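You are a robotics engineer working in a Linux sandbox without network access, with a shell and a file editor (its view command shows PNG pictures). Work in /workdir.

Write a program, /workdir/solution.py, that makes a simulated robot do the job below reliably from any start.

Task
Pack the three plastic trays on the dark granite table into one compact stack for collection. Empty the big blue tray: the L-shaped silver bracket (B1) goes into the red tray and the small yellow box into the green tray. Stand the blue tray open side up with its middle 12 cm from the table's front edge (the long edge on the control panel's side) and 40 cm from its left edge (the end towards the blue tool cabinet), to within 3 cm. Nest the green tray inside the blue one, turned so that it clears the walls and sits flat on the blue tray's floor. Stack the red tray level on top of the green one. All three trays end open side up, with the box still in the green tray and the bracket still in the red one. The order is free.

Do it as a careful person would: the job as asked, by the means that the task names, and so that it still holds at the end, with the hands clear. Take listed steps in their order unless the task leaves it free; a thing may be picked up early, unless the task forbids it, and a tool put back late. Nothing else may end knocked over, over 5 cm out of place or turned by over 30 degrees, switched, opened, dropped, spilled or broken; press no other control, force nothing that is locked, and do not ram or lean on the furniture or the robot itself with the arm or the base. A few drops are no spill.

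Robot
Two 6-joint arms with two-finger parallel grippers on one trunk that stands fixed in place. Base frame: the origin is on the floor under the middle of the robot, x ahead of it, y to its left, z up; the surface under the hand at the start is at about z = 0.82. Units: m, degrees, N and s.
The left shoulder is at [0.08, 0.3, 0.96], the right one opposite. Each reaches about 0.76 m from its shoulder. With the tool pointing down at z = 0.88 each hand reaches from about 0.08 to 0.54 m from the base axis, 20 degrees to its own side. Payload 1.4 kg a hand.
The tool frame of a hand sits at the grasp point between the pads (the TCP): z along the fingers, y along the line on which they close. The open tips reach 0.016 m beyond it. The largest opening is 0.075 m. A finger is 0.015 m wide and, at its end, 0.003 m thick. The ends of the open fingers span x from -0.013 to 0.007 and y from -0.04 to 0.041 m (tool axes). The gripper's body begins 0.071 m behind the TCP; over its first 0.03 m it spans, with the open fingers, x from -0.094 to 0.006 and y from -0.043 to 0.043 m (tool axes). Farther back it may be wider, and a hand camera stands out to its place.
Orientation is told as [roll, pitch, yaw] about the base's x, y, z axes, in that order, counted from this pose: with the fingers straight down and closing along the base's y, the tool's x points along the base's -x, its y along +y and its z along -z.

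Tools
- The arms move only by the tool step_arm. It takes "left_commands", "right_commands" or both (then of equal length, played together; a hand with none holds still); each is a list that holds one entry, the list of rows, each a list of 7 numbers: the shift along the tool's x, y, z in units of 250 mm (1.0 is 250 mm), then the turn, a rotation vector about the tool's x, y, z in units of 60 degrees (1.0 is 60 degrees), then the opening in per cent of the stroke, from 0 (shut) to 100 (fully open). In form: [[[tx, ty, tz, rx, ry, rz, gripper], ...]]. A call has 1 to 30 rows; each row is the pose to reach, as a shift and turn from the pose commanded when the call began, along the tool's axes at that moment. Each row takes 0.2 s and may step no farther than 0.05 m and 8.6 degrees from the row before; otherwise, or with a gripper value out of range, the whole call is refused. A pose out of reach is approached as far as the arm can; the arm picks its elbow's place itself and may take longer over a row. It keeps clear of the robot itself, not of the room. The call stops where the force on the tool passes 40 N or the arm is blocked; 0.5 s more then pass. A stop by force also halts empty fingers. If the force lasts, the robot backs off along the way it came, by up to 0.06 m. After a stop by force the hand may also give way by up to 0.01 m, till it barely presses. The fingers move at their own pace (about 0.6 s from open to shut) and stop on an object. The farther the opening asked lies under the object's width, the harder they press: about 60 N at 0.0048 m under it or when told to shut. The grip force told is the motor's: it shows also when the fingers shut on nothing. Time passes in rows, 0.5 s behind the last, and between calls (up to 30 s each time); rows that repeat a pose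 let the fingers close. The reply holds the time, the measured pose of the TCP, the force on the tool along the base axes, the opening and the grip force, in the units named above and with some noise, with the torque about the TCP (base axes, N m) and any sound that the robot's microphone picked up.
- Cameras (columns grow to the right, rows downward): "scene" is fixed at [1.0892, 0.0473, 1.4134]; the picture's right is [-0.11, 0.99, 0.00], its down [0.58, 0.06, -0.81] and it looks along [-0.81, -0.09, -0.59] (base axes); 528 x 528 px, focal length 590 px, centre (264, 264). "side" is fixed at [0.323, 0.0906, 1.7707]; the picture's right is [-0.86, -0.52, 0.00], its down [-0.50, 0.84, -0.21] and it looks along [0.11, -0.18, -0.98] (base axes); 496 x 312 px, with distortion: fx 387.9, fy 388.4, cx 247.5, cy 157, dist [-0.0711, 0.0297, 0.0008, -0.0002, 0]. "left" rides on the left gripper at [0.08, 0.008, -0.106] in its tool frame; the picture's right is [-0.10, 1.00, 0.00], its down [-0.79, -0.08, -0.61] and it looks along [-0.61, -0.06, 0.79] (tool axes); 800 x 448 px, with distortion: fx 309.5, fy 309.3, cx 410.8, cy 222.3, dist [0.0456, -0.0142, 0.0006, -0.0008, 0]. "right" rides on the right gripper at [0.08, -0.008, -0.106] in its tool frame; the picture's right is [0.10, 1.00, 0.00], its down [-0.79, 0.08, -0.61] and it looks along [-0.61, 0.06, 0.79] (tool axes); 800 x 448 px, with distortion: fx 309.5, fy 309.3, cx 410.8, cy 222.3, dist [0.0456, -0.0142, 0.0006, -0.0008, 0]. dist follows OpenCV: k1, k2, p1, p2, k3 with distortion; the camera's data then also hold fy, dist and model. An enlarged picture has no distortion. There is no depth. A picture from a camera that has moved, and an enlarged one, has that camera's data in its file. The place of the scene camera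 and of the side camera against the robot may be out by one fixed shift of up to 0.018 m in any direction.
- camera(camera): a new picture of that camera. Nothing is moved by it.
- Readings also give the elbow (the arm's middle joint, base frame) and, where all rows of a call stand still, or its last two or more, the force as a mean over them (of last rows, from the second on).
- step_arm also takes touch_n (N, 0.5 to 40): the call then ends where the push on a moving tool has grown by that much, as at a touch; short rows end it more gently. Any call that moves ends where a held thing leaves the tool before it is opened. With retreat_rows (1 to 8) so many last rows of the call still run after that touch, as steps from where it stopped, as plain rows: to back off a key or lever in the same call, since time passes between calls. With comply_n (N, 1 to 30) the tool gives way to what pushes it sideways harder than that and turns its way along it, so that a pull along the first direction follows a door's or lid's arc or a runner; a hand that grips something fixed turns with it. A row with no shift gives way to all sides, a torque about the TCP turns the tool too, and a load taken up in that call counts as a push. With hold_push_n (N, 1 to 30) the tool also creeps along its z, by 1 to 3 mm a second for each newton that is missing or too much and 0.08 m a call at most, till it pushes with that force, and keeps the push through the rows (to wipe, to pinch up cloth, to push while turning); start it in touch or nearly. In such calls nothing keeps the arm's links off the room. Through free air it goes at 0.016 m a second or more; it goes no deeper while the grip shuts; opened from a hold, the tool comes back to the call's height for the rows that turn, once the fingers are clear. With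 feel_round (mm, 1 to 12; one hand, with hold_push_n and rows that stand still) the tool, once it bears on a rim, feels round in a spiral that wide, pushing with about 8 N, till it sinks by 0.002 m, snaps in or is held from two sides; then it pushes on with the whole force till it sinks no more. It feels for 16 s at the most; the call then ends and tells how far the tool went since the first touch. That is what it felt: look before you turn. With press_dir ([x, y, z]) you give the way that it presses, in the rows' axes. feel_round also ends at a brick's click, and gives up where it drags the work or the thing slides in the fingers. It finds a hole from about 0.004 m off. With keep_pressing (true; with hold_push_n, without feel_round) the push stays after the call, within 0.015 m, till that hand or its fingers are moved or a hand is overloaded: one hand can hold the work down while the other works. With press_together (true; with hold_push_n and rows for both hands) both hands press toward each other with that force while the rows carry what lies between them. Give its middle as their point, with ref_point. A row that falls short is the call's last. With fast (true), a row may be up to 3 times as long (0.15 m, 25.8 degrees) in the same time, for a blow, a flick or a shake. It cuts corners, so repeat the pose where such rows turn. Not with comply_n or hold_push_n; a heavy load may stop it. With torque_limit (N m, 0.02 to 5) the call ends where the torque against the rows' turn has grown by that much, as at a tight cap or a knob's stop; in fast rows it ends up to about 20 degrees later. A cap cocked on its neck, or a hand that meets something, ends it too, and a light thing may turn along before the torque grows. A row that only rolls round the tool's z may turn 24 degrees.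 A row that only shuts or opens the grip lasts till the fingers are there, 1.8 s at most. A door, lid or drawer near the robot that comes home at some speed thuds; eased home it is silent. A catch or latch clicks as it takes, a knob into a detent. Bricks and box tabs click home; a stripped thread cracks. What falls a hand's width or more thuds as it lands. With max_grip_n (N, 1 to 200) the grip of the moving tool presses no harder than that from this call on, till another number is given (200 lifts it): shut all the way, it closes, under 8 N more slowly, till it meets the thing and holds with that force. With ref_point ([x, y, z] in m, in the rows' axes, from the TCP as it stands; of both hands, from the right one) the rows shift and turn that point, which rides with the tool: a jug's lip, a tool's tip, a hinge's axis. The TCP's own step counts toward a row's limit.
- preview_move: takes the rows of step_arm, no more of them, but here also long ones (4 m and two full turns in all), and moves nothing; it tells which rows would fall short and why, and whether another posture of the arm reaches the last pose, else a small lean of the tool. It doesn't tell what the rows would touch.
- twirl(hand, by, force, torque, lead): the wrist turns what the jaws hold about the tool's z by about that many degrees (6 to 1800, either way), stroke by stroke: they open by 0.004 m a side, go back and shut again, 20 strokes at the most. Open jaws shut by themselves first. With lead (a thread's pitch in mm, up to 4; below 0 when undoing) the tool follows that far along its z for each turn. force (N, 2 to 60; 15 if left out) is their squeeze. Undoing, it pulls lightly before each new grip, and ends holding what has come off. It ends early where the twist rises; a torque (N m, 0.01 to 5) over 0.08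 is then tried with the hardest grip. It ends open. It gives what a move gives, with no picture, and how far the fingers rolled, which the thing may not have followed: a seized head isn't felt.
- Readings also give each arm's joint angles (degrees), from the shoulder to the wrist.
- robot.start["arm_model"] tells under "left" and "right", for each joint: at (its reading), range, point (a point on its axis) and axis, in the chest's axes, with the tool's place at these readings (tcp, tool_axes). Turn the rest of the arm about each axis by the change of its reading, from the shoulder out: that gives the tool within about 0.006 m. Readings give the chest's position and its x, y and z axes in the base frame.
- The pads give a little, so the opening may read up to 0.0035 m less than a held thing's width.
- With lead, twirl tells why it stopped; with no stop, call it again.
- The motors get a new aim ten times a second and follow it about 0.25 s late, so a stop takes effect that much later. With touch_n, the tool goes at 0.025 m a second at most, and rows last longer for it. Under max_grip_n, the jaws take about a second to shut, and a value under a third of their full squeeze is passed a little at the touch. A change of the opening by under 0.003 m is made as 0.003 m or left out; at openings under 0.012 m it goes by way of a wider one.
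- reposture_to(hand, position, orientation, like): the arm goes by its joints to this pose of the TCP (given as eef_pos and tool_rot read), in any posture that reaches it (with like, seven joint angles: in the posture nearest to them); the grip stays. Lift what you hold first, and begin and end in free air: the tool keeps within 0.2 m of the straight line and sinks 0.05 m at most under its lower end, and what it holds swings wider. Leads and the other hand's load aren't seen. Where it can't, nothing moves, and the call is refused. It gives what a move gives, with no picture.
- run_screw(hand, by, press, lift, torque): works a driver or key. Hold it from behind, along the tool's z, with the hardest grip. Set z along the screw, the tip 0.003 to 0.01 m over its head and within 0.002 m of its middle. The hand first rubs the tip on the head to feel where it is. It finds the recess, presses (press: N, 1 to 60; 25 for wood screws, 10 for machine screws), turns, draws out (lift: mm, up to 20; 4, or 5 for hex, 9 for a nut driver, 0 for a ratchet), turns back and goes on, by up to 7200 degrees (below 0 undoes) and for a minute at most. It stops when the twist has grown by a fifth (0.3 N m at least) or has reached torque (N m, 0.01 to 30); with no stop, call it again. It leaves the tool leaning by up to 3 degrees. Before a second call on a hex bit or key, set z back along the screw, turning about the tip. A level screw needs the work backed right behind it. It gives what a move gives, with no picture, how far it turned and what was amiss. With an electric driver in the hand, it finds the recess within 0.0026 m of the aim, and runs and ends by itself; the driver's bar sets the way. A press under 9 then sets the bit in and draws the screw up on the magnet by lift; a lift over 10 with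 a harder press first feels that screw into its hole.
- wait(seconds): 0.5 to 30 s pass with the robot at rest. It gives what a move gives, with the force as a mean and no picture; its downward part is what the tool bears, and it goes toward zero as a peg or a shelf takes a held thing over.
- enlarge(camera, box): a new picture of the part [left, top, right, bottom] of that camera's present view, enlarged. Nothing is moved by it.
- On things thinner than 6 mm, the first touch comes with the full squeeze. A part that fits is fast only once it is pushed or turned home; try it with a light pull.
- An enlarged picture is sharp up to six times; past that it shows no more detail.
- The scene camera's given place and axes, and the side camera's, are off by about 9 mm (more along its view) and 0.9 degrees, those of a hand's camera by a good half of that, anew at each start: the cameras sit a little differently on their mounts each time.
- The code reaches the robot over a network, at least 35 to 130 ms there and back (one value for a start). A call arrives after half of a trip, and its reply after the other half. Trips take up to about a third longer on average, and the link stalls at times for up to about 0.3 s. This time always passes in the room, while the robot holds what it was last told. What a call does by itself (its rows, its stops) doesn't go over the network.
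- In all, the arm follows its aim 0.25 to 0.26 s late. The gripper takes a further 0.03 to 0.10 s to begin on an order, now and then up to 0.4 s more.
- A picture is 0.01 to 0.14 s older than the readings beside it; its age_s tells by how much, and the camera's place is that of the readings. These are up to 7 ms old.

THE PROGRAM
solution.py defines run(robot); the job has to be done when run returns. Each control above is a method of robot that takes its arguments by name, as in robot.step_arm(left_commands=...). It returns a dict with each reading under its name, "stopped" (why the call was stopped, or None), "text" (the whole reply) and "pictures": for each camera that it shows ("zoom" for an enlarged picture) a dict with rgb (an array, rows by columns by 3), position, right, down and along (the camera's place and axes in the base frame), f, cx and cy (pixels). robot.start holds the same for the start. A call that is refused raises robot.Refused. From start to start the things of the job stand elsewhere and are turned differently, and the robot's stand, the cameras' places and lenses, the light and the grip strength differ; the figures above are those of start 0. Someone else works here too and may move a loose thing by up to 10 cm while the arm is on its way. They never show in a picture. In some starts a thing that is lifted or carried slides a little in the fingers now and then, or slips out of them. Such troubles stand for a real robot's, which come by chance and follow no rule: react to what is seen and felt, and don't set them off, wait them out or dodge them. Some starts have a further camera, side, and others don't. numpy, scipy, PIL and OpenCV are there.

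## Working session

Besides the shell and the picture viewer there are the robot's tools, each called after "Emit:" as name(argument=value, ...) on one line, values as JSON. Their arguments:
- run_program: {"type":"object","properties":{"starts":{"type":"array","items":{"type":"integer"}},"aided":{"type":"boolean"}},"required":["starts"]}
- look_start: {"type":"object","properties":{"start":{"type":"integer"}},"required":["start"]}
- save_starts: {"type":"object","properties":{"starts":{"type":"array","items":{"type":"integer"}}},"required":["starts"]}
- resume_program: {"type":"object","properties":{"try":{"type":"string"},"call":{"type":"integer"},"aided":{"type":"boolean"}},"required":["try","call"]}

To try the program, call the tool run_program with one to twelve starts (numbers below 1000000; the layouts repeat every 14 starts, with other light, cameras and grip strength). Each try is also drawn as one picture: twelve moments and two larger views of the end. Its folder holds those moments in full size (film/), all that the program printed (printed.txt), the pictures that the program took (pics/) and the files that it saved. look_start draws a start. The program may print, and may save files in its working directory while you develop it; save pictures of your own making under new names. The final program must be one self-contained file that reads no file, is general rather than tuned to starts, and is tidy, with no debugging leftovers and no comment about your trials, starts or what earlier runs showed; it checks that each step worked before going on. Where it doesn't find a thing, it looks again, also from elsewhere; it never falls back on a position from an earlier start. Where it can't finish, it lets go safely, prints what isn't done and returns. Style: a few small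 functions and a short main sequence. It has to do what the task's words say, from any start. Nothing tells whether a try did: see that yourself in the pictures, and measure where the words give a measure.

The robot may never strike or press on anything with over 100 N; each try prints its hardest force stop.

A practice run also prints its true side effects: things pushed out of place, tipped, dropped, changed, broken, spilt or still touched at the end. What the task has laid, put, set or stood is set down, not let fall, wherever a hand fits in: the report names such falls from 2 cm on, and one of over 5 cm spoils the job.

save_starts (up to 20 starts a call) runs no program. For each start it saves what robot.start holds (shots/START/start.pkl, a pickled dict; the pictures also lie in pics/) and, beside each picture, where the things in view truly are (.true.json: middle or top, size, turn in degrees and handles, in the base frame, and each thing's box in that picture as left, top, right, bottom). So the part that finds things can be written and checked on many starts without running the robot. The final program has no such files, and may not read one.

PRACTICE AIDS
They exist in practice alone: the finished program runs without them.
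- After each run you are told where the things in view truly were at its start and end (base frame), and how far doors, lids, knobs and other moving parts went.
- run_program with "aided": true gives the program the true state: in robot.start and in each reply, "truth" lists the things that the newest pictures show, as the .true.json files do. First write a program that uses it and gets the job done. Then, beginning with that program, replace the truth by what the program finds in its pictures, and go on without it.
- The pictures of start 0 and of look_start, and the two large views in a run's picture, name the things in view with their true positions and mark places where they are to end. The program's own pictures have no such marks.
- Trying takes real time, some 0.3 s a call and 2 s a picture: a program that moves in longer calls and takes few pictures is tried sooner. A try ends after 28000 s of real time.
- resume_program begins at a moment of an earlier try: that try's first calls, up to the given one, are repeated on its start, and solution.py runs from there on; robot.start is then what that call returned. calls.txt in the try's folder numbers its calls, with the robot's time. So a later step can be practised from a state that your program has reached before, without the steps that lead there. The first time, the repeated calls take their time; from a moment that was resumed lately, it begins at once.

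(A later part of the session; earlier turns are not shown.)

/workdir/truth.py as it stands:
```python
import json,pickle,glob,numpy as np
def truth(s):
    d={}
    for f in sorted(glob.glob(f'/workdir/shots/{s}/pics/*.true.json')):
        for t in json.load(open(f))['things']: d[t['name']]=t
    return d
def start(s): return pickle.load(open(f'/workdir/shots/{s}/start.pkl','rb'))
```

Emit:
run_program(starts=[0,6,10], aided=true)

```text
start 0: the program ran to its end; ended at 95 s after 87 calls; force stops 0; side effects: none; picture: runs/003_start0/film.png
truly, at the start (base frame, m): angle bracket middle [0.606, 0.075, 0.831], turned -90.0 degrees; reject tray middle [0.486, 0.229, 0.837], turned -9.0 degrees; stylus box middle [0.603, -0.015, 0.832], turned 0.0 degrees; pass tray middle [0.466, -0.227, 0.837], turned -148.0 degrees; incoming tray middle [0.573, 0.047, 0.834], turned -90.0 degrees; granite table middle [1.0, -0.43, 0.755], turned -90.0 degrees; program dial middle [0.69, -0.294, 0.852], turned to 0.0 degrees (shut 0.0, open 150.0); speed dial middle [0.69, -0.228, 0.852], turned to 75.0 degrees (shut 0.0, open 150.0); minus y key middle [0.696, -0.378, 0.847], slid to -0.0 (shut 0.0, open 0.003); minus x key middle [0.726, -0.348, 0.847], slid to -0.0 (shut 0.0, open 0.003); plus x key middle [0.726, -0.408, 0.847], slid to -0.0 (shut 0.0, open 0.003); back light switch middle [0.756, -0.29, 0.846], turned to -11.0 degrees (shut -11.0, open 11.0); dome light switch middle [0.756, -0.255, 0.846], turned to -11.0 degrees (shut -11.0, open 11.0); plus y key middle [0.756, -0.378, 0.847], slid to -0.0 (shut 0.0, open 0.003); ring light switch middle [0.756, -0.22, 0.846], turned to 11.0 degrees (shut -11.0, open 11.0); run key middle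 [0.704, -0.54, 0.847], slid to -0.0 (shut 0.0, open 0.003)
truly, at the end (base frame, m): angle bracket middle [0.606, 0.075, 0.831], turned -90.0 degrees; reject tray middle [0.541, 0.245, 0.837], turned -10.0 degrees; stylus box middle [0.603, -0.015, 0.832], turned 0.0 degrees; pass tray middle [0.466, -0.227, 0.837], turned -148.0 degrees; incoming tray middle [0.573, 0.047, 0.834], turned -90.0 degrees; granite table middle [1.0, -0.43, 0.755], turned -90.0 degrees; program dial middle [0.69, -0.294, 0.852], turned to 0.0 degrees (shut 0.0, open 150.0); speed dial middle [0.69, -0.228, 0.852], turned to 75.0 degrees (shut 0.0, open 150.0); minus y key middle [0.696, -0.378, 0.847], slid to -0.0 (shut 0.0, open 0.003); minus x key middle [0.726, -0.348, 0.847], slid to -0.0 (shut 0.0, open 0.003); plus x key middle [0.726, -0.408, 0.847], slid to -0.0 (shut 0.0, open 0.003); back light switch middle [0.756, -0.29, 0.846], turned to -11.0 degrees (shut -11.0, open 11.0); dome light switch middle [0.756, -0.255, 0.846], turned to -11.0 degrees (shut -11.0, open 11.0); plus y key middle [0.756, -0.378, 0.847], slid to -0.0 (shut 0.0, open 0.003); ring light switch middle [0.756, -0.22, 0.846], turned to 11.0 degrees (shut -11.0, open 11.0)
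truly, parts that move: program dial turns from 0 (shut) to 150 (open) degrees: 0 at the start, 0 to 0 on the way, 0 at the end; speed dial turns from 0 (shut) to 150 (open) degrees: 75 at the start, 75 to 75 on the way, 75 at the end; minus y key slides from 0 (shut) to 3 (open) mm: -0 at the start, -0 to -0 on the way, -0 at the end; minus x key slides from 0 (shut) to 3 (open) mm: -0 at the start, -0 to -0 on the way, -0 at the end; plus x key slides from 0 (shut) to 3 (open) mm: -0 at the start, -0 to -0 on the way, -0 at the end; back light switch turns from -11 (shut) to 11 (open) degrees: -11 at the start, -11 to -11 on the way, -11 at the end; dome light switch turns from -11 (shut) to 11 (open) degrees: -11 at the start, -11 to -11 on the way, -11 at the end; plus y key slides from 0 (shut) to 3 (open) mm: -0 at the start, -0 to -0 on the way, -0 at the end
.1   0.897] hold 0 t 51.5 None err mm [ 0.   2.2 -4.3] deg [ 0.3  0.4 -0.1] [-0.4, 0.2, -0.8] 0.038
left [0.5   0.1   0.917] hold 0 t 52.4 None err mm [-0.6  1.7 -6.9] deg [ 0.4  0.7 -0.2] [-1.2, 1.4, -2.2] 0.038
left [0.5   0.1   0.897] hold 0 t 53.2 None err mm [ 0.5  1.2 -1.3] deg [ 0.2  0.3 -0.1] [6.9, -1.8, 2.3] 0.038
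left [0.5   0.1   0.897] hold 5 t 55.0 None err mm [-0.2  1.2 -2.2] deg [ 0.3  0.4 -0.2] [4.4, -0.6, 0.5] 0.038
left [0.38 0.3  0.96] hold 0 t 57.7 None err mm [ 0.9 -0.2 -2.9] deg [0.2 0.3 0.3] [2.2, -1.0, -1.5] 0.0749
right [ 0.36 -0.3   0.97] hold 0 t 59.2 None err mm [-0.8 -0.3 -3.6] deg [-0.   0.7  0.3] [-5.6, 0.6, -3.0] 0.0749
right [ 0.33 -0.3   0.99] hold 0 t 60.8 None err mm [ 2.4 -1.  -1.1] deg [-0.1 -0.1 -0.5] [4.6, 1.2, 1.6] 0.0749
right [ 0.36 -0.3   0.99] hold 0 t 62.9 None err mm [-1.9 -0.7  0.2] deg [ 0.   0.  -0.5] [-1.6, -1.0, -1.7] 0.0749
right [ 0.36 -0.3   0.99] hold 0 t 66.9 None err mm [ 1.   0.6 -1.5] deg [-0.1  0.   0.7] [5.6, 0.0, 1.8] 0.0749
right [ 0.436 -0.227  0.93 ] hold 0 t 69.5 None err mm [-2.  -0.8  1.1] deg [0.4 0.2 0.3] [-8.0, -1.8, -2.6] 0.0749
right [ 0.436 -0.227  0.93 ] hold 0 t 72.0 None err mm [-0.7 -2.   1.7] deg [-0.3 -0.3 -0.9] [-2.8, -1.2, -2.0] 0.0749
right [ 0.436 -0.227  0.93 ] hold 0 t 75.0 None err mm [-0.4 -1.8  1.5] deg [-0.3 -0.3 -0.7] [-4.3, -0.4, -1.1] 0.0749
right [ 0.436 -0.227  0.93 ] hold 0 t 77.7 None err mm [ 1.5 -1.5 -0.1] deg [-0.1 -0.4 -0.8] [-0.2, -0.3, 0.1] 0.0749
right [ 0.446 -0.227  0.9  ] hold 0 t 81.2 None err mm [1.1 2.3 3.4] deg [ 0.2 -0.7  0.6] [0.8, 0.2, 2.0] 0.0749
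right [ 0.446 -0.227  0.9  ] hold 0 t 82.5 None err mm [1.2 1.8 3.4] deg [ 0.3 -0.7  0.6] [-0.2, 1.2, 1.9] 0.0528
right [ 0.446 -0.227  0.9  ] hold 0 t 83.7 None err mm [1.  1.2 3.4] deg [ 0.3 -0.7  0.6] [-0.2, 1.4, 1.5] 0.03
right [ 0.446 -0.227  0.9  ] hold 0 t 84.9 None err mm [1.  1.3 3.4] deg [ 0.3 -0.7  0.5] [0.1, 0.2, 1.9] 0.011
right [ 0.446 -0.227  0.9  ] hold 0 t 86.0 None err mm [1.  1.3 3.4] deg [ 0.3 -0.7  0.5] [-0.9, 0.4, 1.1] 0.0
right [ 0.473 -0.053  0.96 ] hold 0 t 88.4 None err mm [ 0.5 -1.3  3. ] deg [ 0.5 -0.7 -0.2] [-5.7, -5.1, -1.8] 0.038
right [ 0.523 -0.033  0.92 ] hold 0 t 89.9 None err mm [-0.5 -1.5  6.6] deg [ 0.4 -0.4 -0. ] [-3.3, -3.1, -0.7] 0.038
right [ 0.523 -0.033  0.89 ] hold 0 t 91.1 None err mm [ 0.1 -0.7 -0.2] deg [-0.1  0.2 -0. ] [2.0, 0.4, 1.6] 0.038
right [ 0.38 -0.3   0.96] hold 0 t 94.4 None err mm [ 1.8  0.6 -3.4] deg [-0.2  0.2 -0.3] [5.0, 0.1, 0.4] 0.0749

start 6: the program ran to its end; ended at 92 s after 87 calls; force stops 0; side effects: none; picture: runs/003_start6/film.png
truly, at the start (base frame, m): angle bracket middle [0.632, -0.025, 0.831], turned -90.0 degrees; reject tray middle [0.499, 0.166, 0.837], turned 124.0 degrees; stylus box middle [0.629, -0.115, 0.832], turned 0.0 degrees; pass tray middle [0.518, -0.331, 0.837], turned 20.0 degrees; incoming tray middle [0.599, -0.053, 0.834], turned -90.0 degrees; granite table middle [0.95, -0.48, 0.755], turned -90.0 degrees; speed dial middle [0.64, -0.278, 0.852], turned to 75.0 degrees (shut 0.0, open 150.0); program dial middle [0.64, -0.344, 0.852], turned to 0.0 degrees (shut 0.0, open 150.0); minus y key middle [0.646, -0.428, 0.847], slid to -0.0 (shut 0.0, open 0.003); minus x key middle [0.676, -0.398, 0.847], slid to -0.0 (shut 0.0, open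 0.003); dome light switch middle [0.706, -0.305, 0.846], turned to -11.0 degrees (shut -11.0, open 11.0); back light switch middle [0.706, -0.34, 0.846], turned to -11.0 degrees (shut -11.0, open 11.0); ring light switch middle [0.706, -0.27, 0.846], turned to 11.0 degrees (shut -11.0, open 11.0); plus x key middle [0.676, -0.458, 0.847], slid to -0.0 (shut 0.0, open 0.003); down key middle [0.654, -0.504, 0.847], slid to -0.0 (shut 0.0, open 0.003); plus y key middle [0.706, -0.428, 0.847], slid to -0.0 (shut 0.0, open 0.003)
truly, at the end (base frame, m): angle bracket middle [0.632, -0.025, 0.831], turned -90.0 degrees; reject tray middle [0.499, 0.166, 0.837], turned 124.0 degrees; stylus box middle [0.629, -0.115, 0.832], turned 0.0 degrees; pass tray middle [0.518, -0.331, 0.837], turned 20.0 degrees; incoming tray middle [0.599, -0.053, 0.834], turned -90.0 degrees; granite table middle [0.95, -0.48, 0.755], turned -90.0 degrees; speed dial middle [0.64, -0.278, 0.852], turned to 75.0 degrees (shut 0.0, open 150.0); program dial middle [0.64, -0.344, 0.852], turned to 0.0 degrees (shut 0.0, open 150.0); minus y key middle [0.646, -0.428, 0.847], slid to -0.0 (shut 0.0, open 0.003); minus x key middle [0.676, -0.398, 0.847], slid to -0.0 (shut 0.0, open 0.003); dome light switch middle [0.706, -0.305, 0.846], turned to -11.0 degrees (shut -11.0, open 11.0); ring light switch middle [0.706, -0.27, 0.846], turned to 11.0 degrees (shut -11.0, open 11.0); back light switch middle [0.706, -0.34, 0.846], turned to -11.0 degrees (shut -11.0, open 11.0); plus x key middle [0.676, -0.458, 0.847], slid to -0.0 (shut 0.0, open 0.003); down key middle [0.654, -0.504, 0.847], slid to -0.0 (shut 0.0, open 0.003); plus y key middle [0.706, -0.428, 0.847], slid to -0.0 (shut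 0.0, open 0.003)
truly, parts that move: speed dial turns from 0 (shut) to 150 (open) degrees: 75 at the start, 75 to 75 on the way, 75 at the end; program dial turns from 0 (shut) to 150 (open) degrees: 0 at the start, 0 to 0 on the way, 0 at the end; minus y key slides from 0 (shut) to 3 (open) mm: -0 at the start, -0 to -0 on the way, -0 at the end; minus x key slides from 0 (shut) to 3 (open) mm: -0 at the start, -0 to -0 on the way, -0 at the end; dome light switch turns from -11 (shut) to 11 (open) degrees: -11 at the start, -11 to -11 on the way, -11 at the end; back light switch turns from -11 (shut) to 11 (open) degrees: -11 at the start, -11 to -11 on the way, -11 at the end; ring light switch turns from -11 (shut) to 11 (open) degrees: 11 at the start, 11 to 11 on the way, 11 at the end; plus x key slides from 0 (shut) to 3 (open) mm: -0 at the start, -0 to -0 on the way, -0 at the end
[0.5   0.1   0.897] hold 0 t 50.5 None err mm [ -8.   17.5 -14.9] deg [0.5 1.2 2.3] [-0.3, 1.6, -2.1] 0.038
left [0.5   0.1   0.917] hold 0 t 51.3 None err mm [ -7.8  17.7 -17.7] deg [0.6 1.4 2.2] [-0.6, 0.3, -2.2] 0.038
left [0.5   0.1   0.897] hold 0 t 52.1 None err mm [-5.4 16.4 -9.4] deg [0.4 0.6 2.3] [4.8, -2.3, 0.8] 0.038
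left [0.5   0.1   0.897] hold 5 t 53.9 None err mm [-5.5 16.4 -9.4] deg [0.4 0.6 2.3] [3.9, -2.5, 1.0] 0.038
left [0.38 0.3  0.96] hold 0 t 56.5 None err mm [-12.1  10.9  -9.3] deg [0.2 0.4 2.7] [5.3, 0.1, 0.2] 0.075
right [ 0.36 -0.3   0.97] hold 0 t 57.8 None err mm [-0.8 -1.8 -5.5] deg [-0.3  0.9  0.1] [0.0, -0.1, -2.3] 0.075
right [ 0.33 -0.3   0.99] hold 0 t 59.3 None err mm [ 1.8 -0.2 -1.6] deg [-0.2 -0.2 -0.5] [3.3, -0.3, 0.7] 0.075
right [ 0.36 -0.3   0.99] hold 0 t 61.4 None err mm [-2.3 -1.1 -0.1] deg [-0.1 -0.2 -0.6] [-2.2, -0.9, -0.5] 0.075
right [ 0.36 -0.3   0.99] hold 0 t 65.3 None err mm [ 1.   0.2 -2. ] deg [-0.   0.6  0.5] [4.3, -0.3, 1.3] 0.075
right [ 0.488 -0.331  0.93 ] hold 0 t 67.8 None err mm [-3.   3.   1.5] deg [ 0.3 -0.   0.5] [-6.6, 0.0, -2.4] 0.075
right [ 0.488 -0.331  0.93 ] hold 0 t 70.3 None err mm [-2.1 -0.6  2.2] deg [-0.3  0.1 -0.6] [-5.3, 1.2, -1.0] 0.075
right [ 0.488 -0.331  0.93 ] hold 0 t 73.2 None err mm [ 0.9 -1.8 -0.5] deg [-0.5 -0.4 -0.5] [2.8, -0.6, 1.4] 0.075
right [ 0.488 -0.331  0.93 ] hold 0 t 75.7 None err mm [ 0.7 -1.5 -0.6] deg [-0.2  0.  -0.3] [-3.5, -0.4, -0.3] 0.075
right [ 0.498 -0.331  0.9  ] hold 0 t 79.2 None err mm [0.1 2.4 4. ] deg [ 0.1 -0.3  0.5] [-6.7, 1.0, -1.2] 0.075
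right [ 0.498 -0.331  0.9  ] hold 0 t 80.3 None err mm [0.2 1.7 4.3] deg [ 0.1 -0.3  0.4] [-0.9, 1.1, 0.5] 0.053
right [ 0.498 -0.331  0.9  ] hold 0 t 81.8 None err mm [0.2 1.7 4.2] deg [ 0.2 -0.3  0.4] [-1.9, 0.0, 1.0] 0.03
right [ 0.498 -0.331  0.9  ] hold 0 t 82.8 None err mm [0.2 1.9 1. ] deg [ 0.1 -0.4  0.4] [1.7, -0.5, 0.5] 0.011
right [ 0.498 -0.331  0.9  ] hold 0 t 83.9 None err mm [-0.9  1.8  1.4] deg [-0.1 -0.1  0.3] [-4.9, 0.5, -1.2] 0.0
right [ 0.499 -0.153  0.96 ] hold 0 t 86.2 None err mm [-1.1  0.9  1.3] deg [ 0.3 -0.4  0.1] [-11.1, -4.6, -4.6] 0.038
right [ 0.549 -0.133  0.92 ] hold 0 t 87.7 None err mm [-0.7 -0.3  6. ] deg [ 0.4 -0.3 -0. ] [-5.7, -3.1, -1.0] 0.038
right [ 0.549 -0.133  0.89 ] hold 0 t 88.8 None err mm [1.1 0.3 8.4] deg [ 0.5 -0.6  0. ] [4.6, 1.1, 3.0] 0.038
right [ 0.38 -0.3   0.96] hold 0 t 91.5 None err mm [ 2.9 -0.5 -2.8] deg [-0.4  0.1 -0.1] [-2.7, 0.9, -1.0] 0.075

start 10: the program ran to its end; ended at 92 s after 87 calls; force stops 0; side effects: none; picture: runs/003_start10/film.png
truly, at the start (base frame, m): angle bracket middle [0.589, 0.063, 0.831], turned -90.0 degrees; reject tray middle [0.51, 0.28, 0.837], turned 69.0 degrees; stylus box middle [0.586, -0.027, 0.832], turned 0.0 degrees; pass tray middle [0.466, -0.184, 0.837], turned 128.0 degrees; incoming tray middle [0.556, 0.035, 0.834], turned -90.0 degrees; granite table middle [0.9, -0.38, 0.755], turned -90.0 degrees; program dial middle [0.59, -0.244, 0.852], turned to 0.0 degrees (shut 0.0, open 150.0); minus y key middle [0.596, -0.328, 0.847], slid to -0.0 (shut 0.0, open 0.003); speed dial middle [0.59, -0.178, 0.852], turned to 75.0 degrees (shut 0.0, open 150.0); minus x key middle [0.626, -0.298, 0.847], slid to -0.0 (shut 0.0, open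 0.003); down key middle [0.604, -0.404, 0.847], slid to -0.0 (shut 0.0, open 0.003); park key middle [0.604, -0.45, 0.847], slid to -0.0 (shut 0.0, open 0.003); plus y key middle [0.656, -0.328, 0.847], slid to -0.0 (shut 0.0, open 0.003); back light switch middle [0.656, -0.24, 0.846], turned to -11.0 degrees (shut -11.0, open 11.0); up key middle [0.651, -0.404, 0.847], slid to -0.0 (shut 0.0, open 0.003); dome light switch middle [0.656, -0.205, 0.846], turned to -11.0 degrees (shut -11.0, open 11.0)
truly, at the end (base frame, m): angle bracket middle [0.589, 0.063, 0.831], turned -90.0 degrees; reject tray middle [0.51, 0.28, 0.837], turned 69.0 degrees; stylus box middle [0.586, -0.027, 0.832], turned 0.0 degrees; pass tray middle [0.426, -0.138, 0.837], turned 128.0 degrees; incoming tray middle [0.556, 0.035, 0.834], turned -90.0 degrees; granite table middle [0.9, -0.38, 0.755], turned -90.0 degrees; program dial middle [0.59, -0.244, 0.852], turned to 0.0 degrees (shut 0.0, open 150.0); minus y key middle [0.596, -0.328, 0.847], slid to -0.0 (shut 0.0, open 0.003); speed dial middle [0.59, -0.178, 0.852], turned to 75.0 degrees (shut 0.0, open 150.0); minus x key middle [0.626, -0.298, 0.847], slid to -0.0 (shut 0.0, open 0.003); down key middle [0.604, -0.404, 0.847], slid to -0.0 (shut 0.0, open 0.003); plus x key middle [0.626, -0.358, 0.847], slid to -0.0 (shut 0.0, open 0.003); park key middle [0.604, -0.45, 0.847], slid to -0.0 (shut 0.0, open 0.003); plus y key middle [0.656, -0.328, 0.847], slid to -0.0 (shut 0.0, open 0.003); back light switch middle [0.656, -0.24, 0.846], turned to -11.0 degrees (shut -11.0, open 11.0); dome light switch middle [0.656, -0.205, 0.846], turned to -11.0 degrees (shut -11.0, open 11.0)
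truly, parts that move: program dial turns from 0 (shut) to 150 (open) degrees: 0 at the start, 0 to 0 on the way, 0 at the end; minus y key slides from 0 (shut) to 3 (open) mm: -0 at the start, -0 to -0 on the way, -0 at the end; speed dial turns from 0 (shut) to 150 (open) degrees: 75 at the start, 75 to 75 on the way, 75 at the end; minus x key slides from 0 (shut) to 3 (open) mm: -0 at the start, -0 to -0 on the way, -0 at the end; down key slides from 0 (shut) to 3 (open) mm: -0 at the start, -0 to -0 on the way, -0 at the end; park key slides from 0 (shut) to 3 (open) mm: -0 at the start, -0 to -0 on the way, -0 at the end; plus y key slides from 0 (shut) to 3 (open) mm: -0 at the start, -0 to -0 on the way, -0 at the end; back light switch turns from -11 (shut) to 11 (open) degrees: -11 at the start, -11 to -11 on the way, -11 at the end
 0.038
left [0.5   0.1   0.897] hold 0 t 50.4 None err mm [-0.8  2.3 -6.6] deg [ 0.6  0.5 -0.1] [-1.7, 2.2, -1.7] 0.038
left [0.5   0.1   0.917] hold 0 t 51.2 None err mm [ 0.9  1.8 -6. ] deg [0.6 0.4 0. ] [-4.2, 1.5, -1.9] 0.038
left [0.5   0.1   0.897] hold 0 t 52.0 None err mm [2.9 1.3 0.4] deg [ 0.3 -0.1  0. ] [4.4, -2.2, 2.3] 0.038
left [0.5   0.1   0.897] hold 5 t 53.9 None err mm [2.7 1.3 0.2] deg [ 0.3 -0.1  0. ] [3.1, -1.8, 1.8] 0.038
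left [0.38 0.3  0.96] hold 0 t 56.5 None err mm [ 2.1 -0.8 -2.1] deg [0.3 0.3 0.1] [3.9, -0.9, -0.5] 0.075
right [ 0.36 -0.3   0.97] hold 0 t 57.8 None err mm [-1.2 -1.3 -4.8] deg [-0.4  0.7  0.1] [1.0, 0.1, -1.3] 0.075
right [ 0.33 -0.3   0.99] hold 0 t 59.3 None err mm [ 2.1 -1.8 -1.3] deg [-0.1 -0.1 -0.5] [4.3, -0.8, 0.6] 0.075
right [ 0.36 -0.3   0.99] hold 0 t 61.4 None err mm [-1.4 -2.6 -1. ] deg [-0.1 -0.1 -0.7] [-5.1, -1.3, -2.4] 0.075
right [ 0.36 -0.3   0.99] hold 0 t 65.3 None err mm [ 0.4  1.2 -2.5] deg [0.  0.4 0.7] [-1.3, -0.5, -1.8] 0.075
right [ 0.436 -0.184  0.93 ] hold 0 t 67.8 None err mm [-1.6 -1.7  0.8] deg [ 0.3 -0.1 -0.1] [-8.4, -2.5, -3.2] 0.075
right [ 0.436 -0.184  0.93 ] hold 0 t 70.4 None err mm [ 0.2 -1.4  1.6] deg [-0.1 -0.4 -0.7] [-7.1, -2.3, -0.9] 0.075
right [ 0.436 -0.184  0.93 ] hold 0 t 73.3 None err mm [ 0.7 -2.3  1.6] deg [-0.2 -0.1 -0.5] [-0.1, -0.7, 0.1] 0.075
right [ 0.436 -0.184  0.93 ] hold 0 t 75.8 None err mm [ 2.8 -1.4 -0.2] deg [-0.1 -0.4 -0.7] [1.3, 0.2, 1.2] 0.075
right [ 0.446 -0.184  0.9  ] hold 0 t 79.4 None err mm [0.  3.  4.7] deg [ 0.6 -0.5  0.6] [2.0, 0.1, 1.3] 0.075
right [ 0.446 -0.184  0.9  ] hold 0 t 80.5 None err mm [0.7 1.9 4.6] deg [ 0.3 -0.5  0.6] [0.1, 0.0, 1.0] 0.0529
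right [ 0.446 -0.184  0.9  ] hold 0 t 81.6 None err mm [0.6 2.  4.6] deg [ 0.3 -0.5  0.5] [0.3, 0.2, 1.0] 0.03
right [ 0.446 -0.184  0.9  ] hold 0 t 82.7 None err mm [0.6 2.  4.6] deg [ 0.3 -0.5  0.5] [0.2, -1.2, 0.2] 0.0109
right [ 0.446 -0.184  0.9  ] hold 0 t 83.8 None err mm [0.6 1.8 4.5] deg [ 0.3 -0.5  0.5] [-0.3, 0.6, 0.7] 0.0
right [ 0.456 -0.065  0.96 ] hold 0 t 85.7 None err mm [-2.4 -5.   3.3] deg [ 0.4 -0.4 -0.5] [-9.8, -4.9, -4.5] 0.038
right [ 0.506 -0.045  0.92 ] hold 0 t 87.2 None err mm [-2.2 -3.7  2.3] deg [-0.   0.2  0.3] [-7.6, -6.2, -1.4] 0.038
right [ 0.506 -0.045  0.89 ] hold 0 t 88.3 None err mm [ 0.7 -1.8  6.4] deg [ 0.3 -0.3  0.3] [1.7, 1.4, 2.9] 0.038
right [ 0.38 -0.3   0.96] hold 0 t 91.4 None err mm [ 1.8  2.  -3.7] deg [-0.3  0.3 -0.3] [1.2, 1.1, 0.2] 0.075
```

```bash
cd /workdir; sed -n 14,38p runs/003_start0/printed.txt | cut -c1-130; echo; sed -n 14,21p runs/003_start6/printed.txt | cut -c1-330; python3 -c "
import pickle,cv2,numpy as np
L=pickle.load(open('runs/003_start6/log.pkl','rb'))
ims=[e[1]['pictures']['left']['rgb'] for e in L if e[0]=='cam left']
imr=[e[1]['pictures']['right']['rgb'] for e in L if e[0]=='cam right']
a=[ims[3],ims[7],imr[7],imr[-1]]
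cv2.imwrite('m.png',np.vstack([np.hstack(a[:2]),np.hstack(a[2:])])[:,:,::-1])
"
```

```text
left [0.473 0.147 0.96 ] hold 0 t 32.1 None err mm [0.  2.4 3.7] deg [ 0.  -0.5  0.6] [-5.8, 2.5, -2.2] 0.038
left [0.523 0.127 0.92 ] hold 0 t 33.7 None err mm [-0.3  1.2  7.6] deg [-0.5 -0.5 -0.2] [-4.2, 2.1, 0.6] 0.038
left [0.523 0.127 0.89 ] hold 0 t 34.9 None err mm [1.2 0.4 7.9] deg [-0.5 -0.6 -0.2] [0.6, 0.6, 1.4] 0.038
left [0.5  0.1  0.92] hold 0 t 36.1 None err mm [-0.2  1.4  3. ] deg [-0.1 -0.5 -0.3] [-8.4, 5.0, -2.4] 0.038
left [0.5  0.1  0.92] hold 3 t 37.5 None err mm [-0.1  1.3  3.2] deg [-0.1 -0.5 -0.3] [-4.1, 2.7, -0.8] 0.038
left [0.5  0.1  0.92] hold 8 t 39.9 None err mm [-0.1  1.2  3.2] deg [-0.1 -0.5 -0.3] [-4.3, 2.5, -0.9] 0.038
left [0.5   0.1   0.917] hold 0 t 40.7 None err mm [-0.1  1.   5.8] deg [-0.1 -0.5 -0.3] [3.4, -1.3, 1.9] 0.038
left [0.5   0.1   0.914] hold 0 t 41.6 None err mm [1.  0.6 7.9] deg [-0.2 -0.7 -0.3] [0.5, 0.6, 1.5] 0.038
left [0.5   0.1   0.911] hold 0 t 42.4 None err mm [0.  0.7 6.7] deg [-0.1 -0.5 -0.3] [-5.4, 2.3, 0.0] 0.038
left [0.5   0.1   0.891] hold 0 t 43.3 None err mm [1.1 0.  7.2] deg [-0.3 -0.8 -0.3] [3.9, -1.6, 2.6] 0.038
left [0.503 0.1   0.891] hold 0 t 44.1 None err mm [-1.1  1.8  3.6] deg [-0.  -0.3 -0.1] [-5.9, 2.6, 0.8] 0.038
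left [0.506 0.1   0.891] hold 0 t 44.9 None err mm [ 0.  -0.4  4. ] deg [-0.2 -0.6 -0.2] [-5.8, 2.1, -0.6] 0.038
left [0.503 0.1   0.891] hold 0 t 45.8 None err mm [1.1 0.1 1.4] deg [-0.  -0.3 -0.2] [3.2, -1.7, 1.6] 0.038
left [0.5   0.1   0.891] hold 0 t 46.6 None err mm [-0.5  1.1 -4.3] deg [ 0.4  0.6 -0.3] [4.8, -1.8, 0.9] 0.038
left [0.5   0.103 0.891] hold 0 t 47.4 None err mm [-1.1  0.6 -6.1] deg [ 0.4  0.7 -0.1] [0.0, 0.1, -1.0] 0.038
left [0.5   0.106 0.891] hold 0 t 48.2 None err mm [-1.5 -1.3 -5.9] deg [ 0.5  0.7 -0. ] [6.0, -4.2, 0.0] 0.038
left [0.5   0.103 0.891] hold 0 t 49.1 None err mm [-2.2  0.7 -6.1] deg [ 0.5  0.8 -0.1] [-1.7, 1.9, -1.6] 0.038
left [0.5   0.1   0.891] hold 0 t 49.9 None err mm [-1.1  1.7 -4.3] deg [ 0.4  0.5 -0.3] [3.0, -0.4, -1.0] 0.038
left [0.5   0.1   0.894] hold 0 t 50.7 None err mm [-1.   2.1 -5.8] deg [ 0.4  0.5 -0.2] [-1.3, 1.3, -0.8] 0.038
left [0.5   0.1   0.897] hold 0 t 51.5 None err mm [ 0.   2.2 -4.3] deg [ 0.3  0.4 -0.1] [-0.4, 0.2, -0.8] 0.038
left [0.5   0.1   0.917] hold 0 t 52.4 None err mm [-0.6  1.7 -6.9] deg [ 0.4  0.7 -0.2] [-1.2, 1.4, -2.2] 0.038
left [0.5   0.1   0.897] hold 0 t 53.2 None err mm [ 0.5  1.2 -1.3] deg [ 0.2  0.3 -0.1] [6.9, -1.8, 2.3] 0.038
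left [0.5   0.1   0.897] hold 5 t 55.0 None err mm [-0.2  1.2 -2.2] deg [ 0.3  0.4 -0.2] [4.4, -0.6, 0.5] 0.038
left [0.38 0.3  0.96] hold 0 t 57.7 None err mm [ 0.9 -0.2 -2.9] deg [0.2 0.3 0.3] [2.2, -1.0, -1.5] 0.0749
right [ 0.36 -0.3   0.97] hold 0 t 59.2 None err mm [-0.8 -0.3 -3.6] deg [-0.   0.7  0.3] [-5.6, 0.6, -3.0] 0.0749

left [0.499 0.047 0.96 ] hold 0 t 31.2 None err mm [ 7.7 10.7  2.6] deg [-1.7 -3.1  2.8] [-5.2, 3.5, -1.2] 0.038
left [0.549 0.027 0.92 ] hold 0 t 33.0 None err mm [-2.3 18.5 -6.5] deg [-0.3  0.4  2.4] [7.7, -3.5, 1.9] 0.038
left [0.549 0.027 0.89 ] hold 0 t 34.0 None err mm [ -2.2  18.4 -10.3] deg [-0.1  0.7  2.4] [11.6, -7.0, 1.8] 0.038
left [0.5  0.1  0.92] hold 0 t 35.6 None err mm [ -7.9  14.8 -14.1] deg [0.5 1.1 2.6] [-5.3, 1.6, -1.8] 0.038
left [0.5  0.1  0.92] hold 3 t 37.0 None err mm [ -7.9  14.8 -13.9] deg [0.5 1.  2.5] [-0.3, -0.4, -0.4] 0.038
left [0.5  0.1  0.92] hold 8 t 39.4 None err mm [ -7.8  14.9 -13.8] deg [0.5 1.  2.5] [-0.1, -1.0, -1.7] 0.038
left [0.5   0.1   0.917] hold 0 t 40.2 None err mm [ -6.6  14.8 -11. ] deg [0.4 0.8 2.5] [4.2, -2.5, 2.2] 0.038
left [0.5   0.1   0.914] hold 0 t 41.0 None err mm [ -7.5  14.6 -10.8] deg [0.5 0.9 2.5] [1.7, -1.4, 1.0] 0.038
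```

View /workdir/m.png

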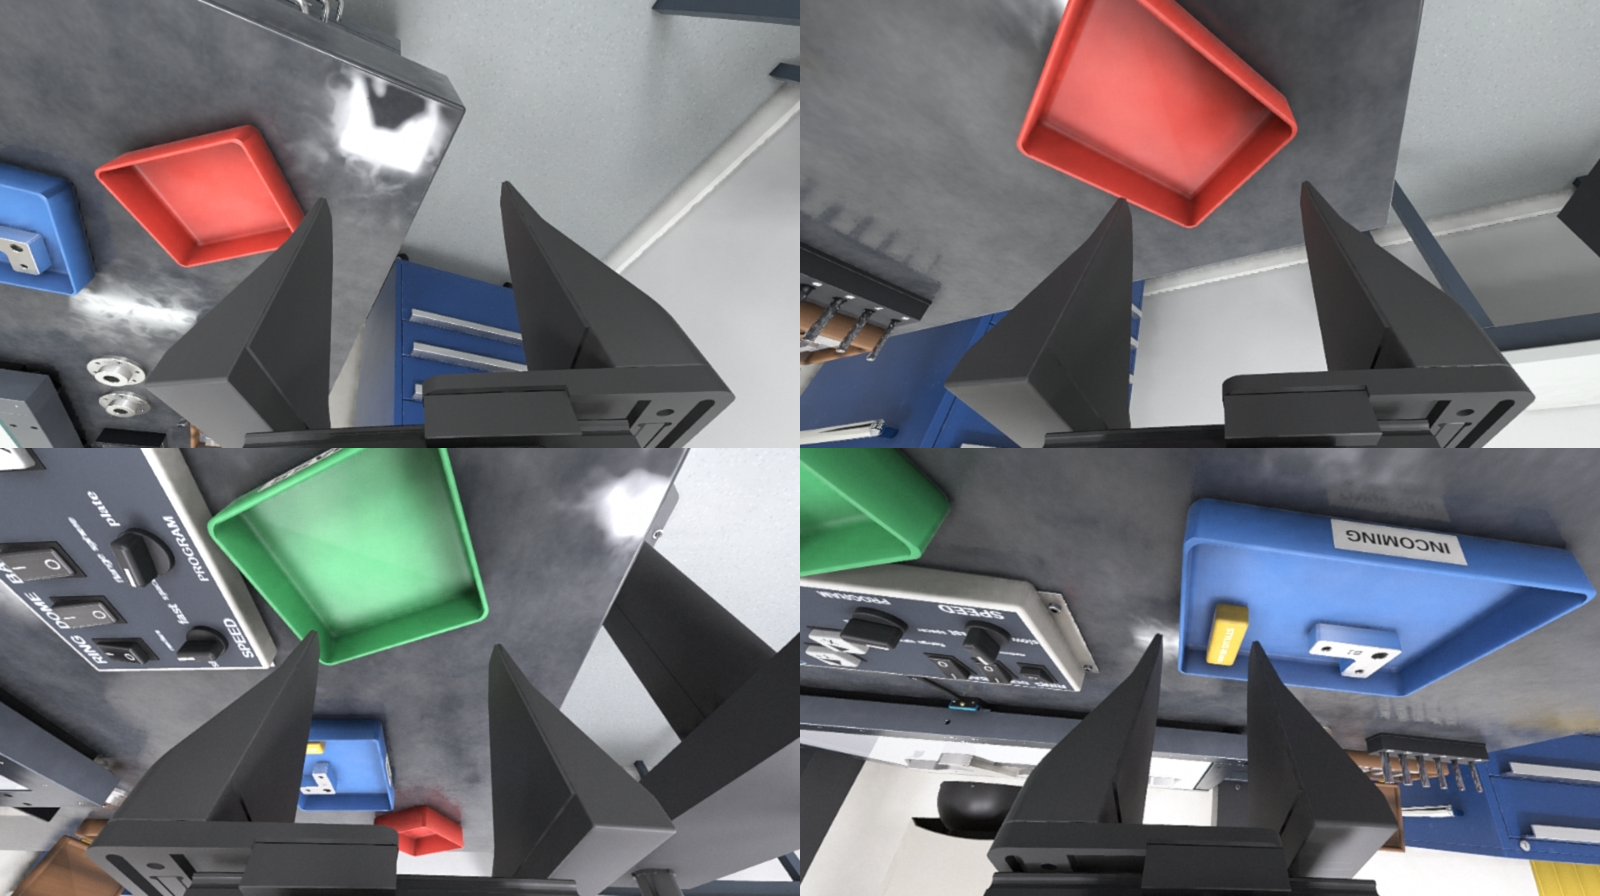

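```bash
cd /workdir; cat > fing.py <<'E'
import pickle,cv2,numpy as np
def und(p):
    K=np.array([[p['f'],0,p['cx']],[0,p.get('fy',p['f']),p['cy']],[0,0,1]])
    return cv2.undistort(p['rgb'],K,np.array(p['dist']))
L=pickle.load(open('runs/003_start0/log.pkl','rb'))
out=[]
for gap in (0.075,0.038):
    ims=[und(e[1]['pictures']['left']).astype(float) for e in L if e[0]=='cam left' and abs(e[2]['left_finger_gap']-gap)<0.002]
    m=np.mean(ims,0); m=np.clip(m*1.6,0,255).astype(np.uint8)
    c=cv2.resize(m[170:448,140:760],None,fx=2.5,fy=2.5,interpolation=cv2.INTER_CUBIC)
    for x in range(150,760,50):
        cv2.line(c,(int((x-140+.5)*2.5),0),(int((x-140+.5)*2.5),700),(255,255,0),1); cv2.putText(c,str(x),(int((x-140)*2.5),12),0,0.45,(255,0,0),1)
    for y in range(200,448,50):
        cv2.line(c,(0,int((y-170+.5)*2.5)),(1600,int((y-170+.5)*2.5)),(255,255,0),1); cv2.putText(c,str(y),(0,int((y-170)*2.5)),0,0.45,(255,0,0),1)
    out.append(c)
cv2.imwrite('m.png',np.vstack(out)[:,:,::-1])
E
python3 fing.py
```

```text
(no output)
```

View /workdir/m.png

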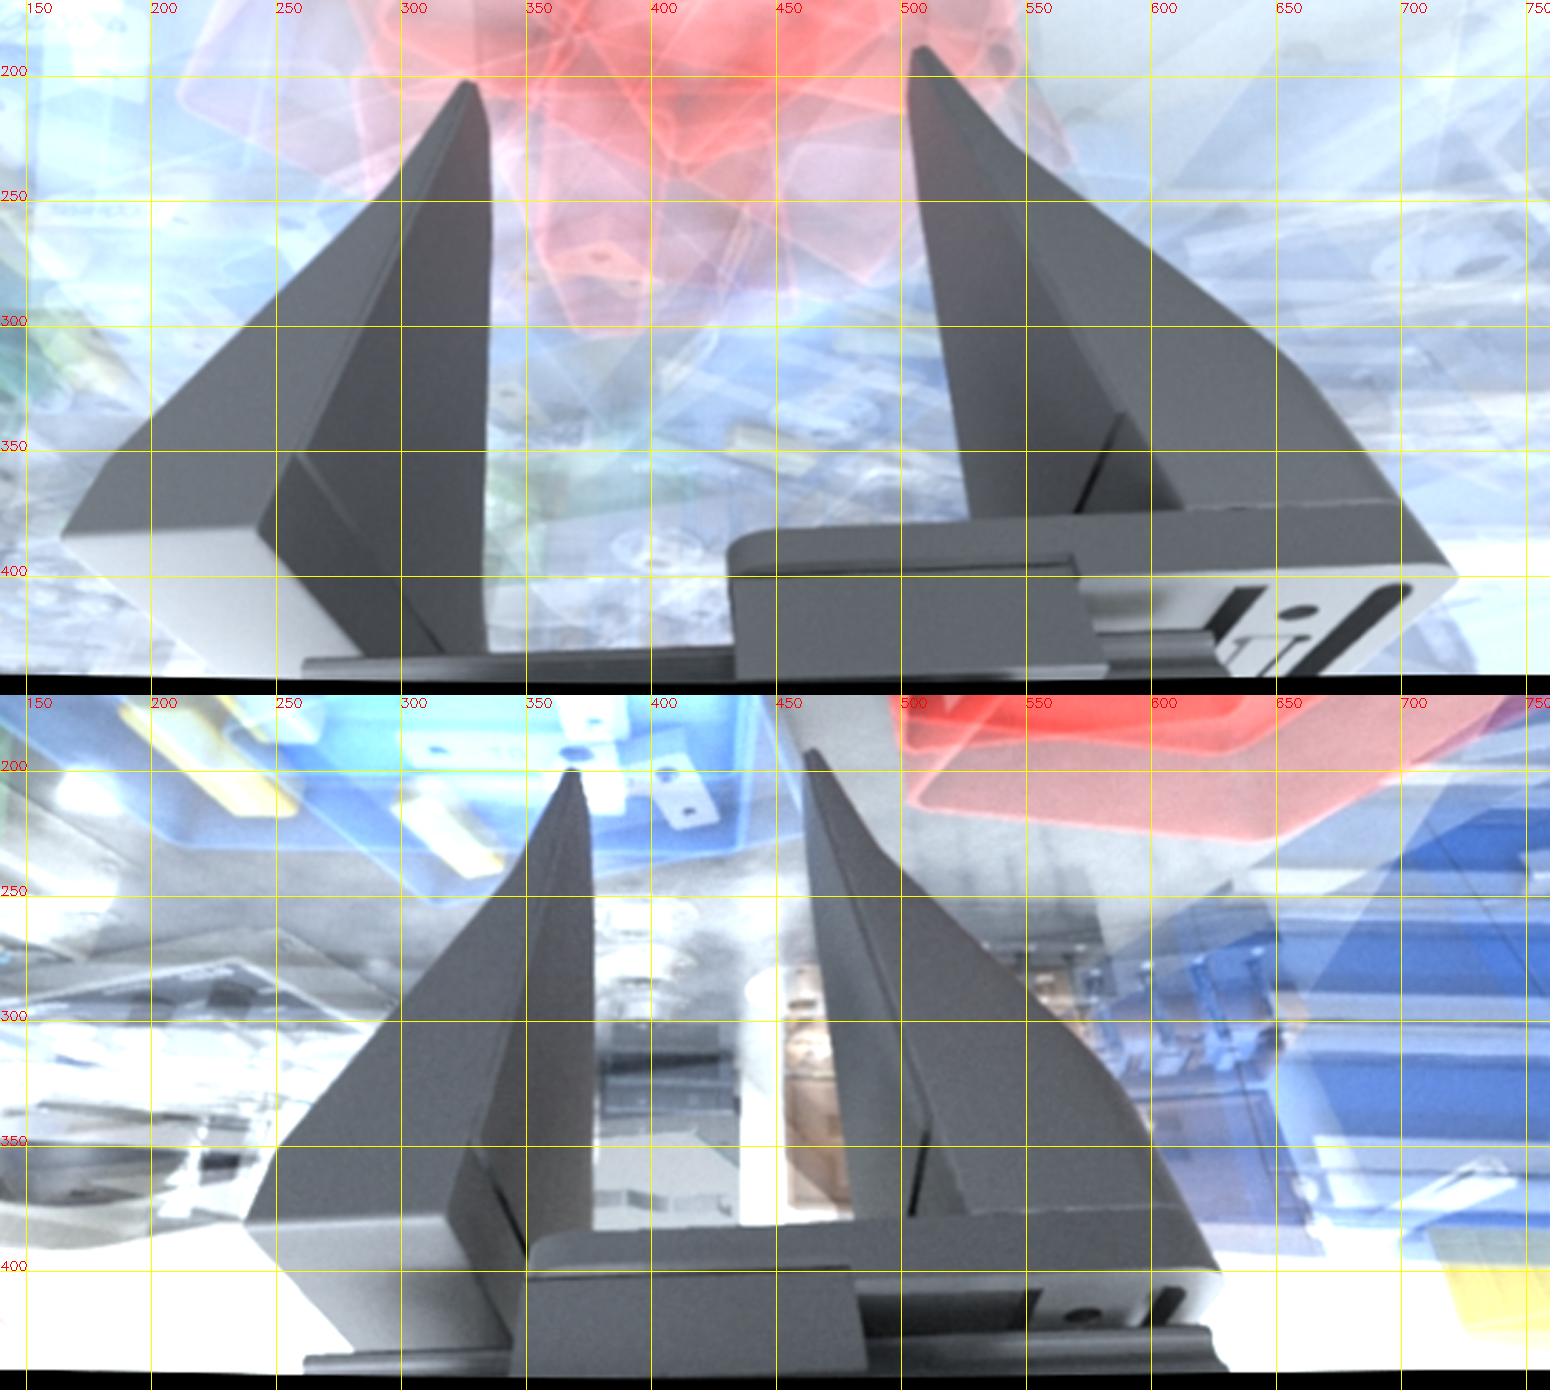

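```bash
cd /workdir; cat > fing2.py <<'E'
import pickle,cv2,numpy as np
from scipy.spatial.transform import Rotation as Rot
from scipy.optimize import least_squares
from scipy.ndimage import map_coordinates, gaussian_filter
from truth import *
DOWN=np.diag([-1.,1,-1])
def rv(v): return Rot.from_rotvec(v).as_matrix()
def und(p):
    K=np.array([[p['f'],0,p['cx']],[0,p.get('fy',p['f']),p['cy']],[0,0,1]])
    return cv2.undistort(p['rgb'],K,np.array(p['dist'])).astype(np.float32)
K=np.array([[309.5,0,410.8],[0,309.3,222.3],[0,0,1]])
def mount(st,s):
    p=st['pictures'][s]; R=Rot.from_euler('xyz',st[s+'_tool_rot'],degrees=True).as_matrix()@DOWN
    return R.T@np.c_[p['right'],p['down'],p['along']], R.T@(p['position']-np.array(st[s+'_eef_pos']))
M={s:[mount(start(i),s) for i in range(20)] for s in ('left','right')}
for s in M:
    print(s,np.std([m[1] for m in M[s]],0)*1000,np.mean([m[1] for m in M[s]],0),np.degrees(np.std([Rot.from_matrix(m[0]).as_rotvec() for m in M[s]],0)))
M={s:(Rot.from_matrix([m[0] for m in M[s]]).mean().as_matrix(),np.mean([m[1] for m in M[s]],0)) for s in M}
def proj(P,s,d):
    R,t=M[s]; c=(P-t-d[:3])@(rv(d[3:])@R); c=c@K.T; return c[:,:2]/c[:,2:]
def back(uv,z,s,d):
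    R,t=M[s]; return R@(np.linalg.solve(K,[*uv,1])*z)+t+d
# rough start
d0=np.array([-0.002,0,0.016])-(back((327,202),0.1345,'left',0)+back((509,188),0.1305,'left',0))/2
print('d0',d0)
for a,b in [((303,237),(349,236)),((182,355),(252,350)),((164,385),(237,380)),((335,222),(376,220)),((336.5,260),(377.5,258)),((333.5,380),(376,376))]:
    f=least_squares(lambda P:np.r_[proj(P[None]-[0,.03745,0],'left',np.r_[d0,0,0,0])[0]-a,proj(P[None]-[0,.019,0],'left',np.r_[d0,0,0,0])[0]-b],np.zeros(3)); print(f.x.round(4),f.fun.round(1))
for a,b in [((544,226),(493,232)),((658,315),(583,318)),((722,400),(628,400))]:
    f=least_squares(lambda P:np.r_[proj(P[None]+[0,.03745,0],'left',np.r_[d0,0,0,0])[0]-a,proj(P[None]+[0,.019,0],'left',np.r_[d0,0,0,0])[0]-b],np.zeros(3)); print(f.x.round(4),f.fun.round(1))
E
python3 fing2.py
```

```text
left [0.64243196 0.50181635 0.37510336] [ 0.07937162  0.00772402 -0.10536694] [0.04775779 0.06429875 0.07474485]
right [0.59588875 0.60503945 0.13345529] [ 0.07944444 -0.00780089 -0.10620041] [0.07853653 0.06596493 0.06507573]
d0 [-0.00954797 -0.0031922   0.00947854]
[-0.0057 -0.0083 -0.0029] [ 0.1  1.2 -0.1 -1.2]
[ 0.0012 -0.0231 -0.0543] [-0.  -0.6  0.   0.6]
[-0.0011 -0.0252 -0.0606] [-0.  -0.7  0.   0.7]
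[-0.0111  0.0001  0.0131] [ 0.   0.6 -0.  -0.6]
[-0.0244 -0.0005  0.0027] [ 0.   0.5 -0.  -0.4]
[-0.0605 -0.0041 -0.0322] [-0. -1.  0.  1.]
[-0.0051  0.0086 -0.0077] [ 0.1  1.1 -0.1 -1.1]
[-0.0024  0.0229 -0.0482] [-0.  -0.6  0.   0.6]
[-0.003   0.0237 -0.068 ] [-0.1 -1.9  0.1  1.9]
```

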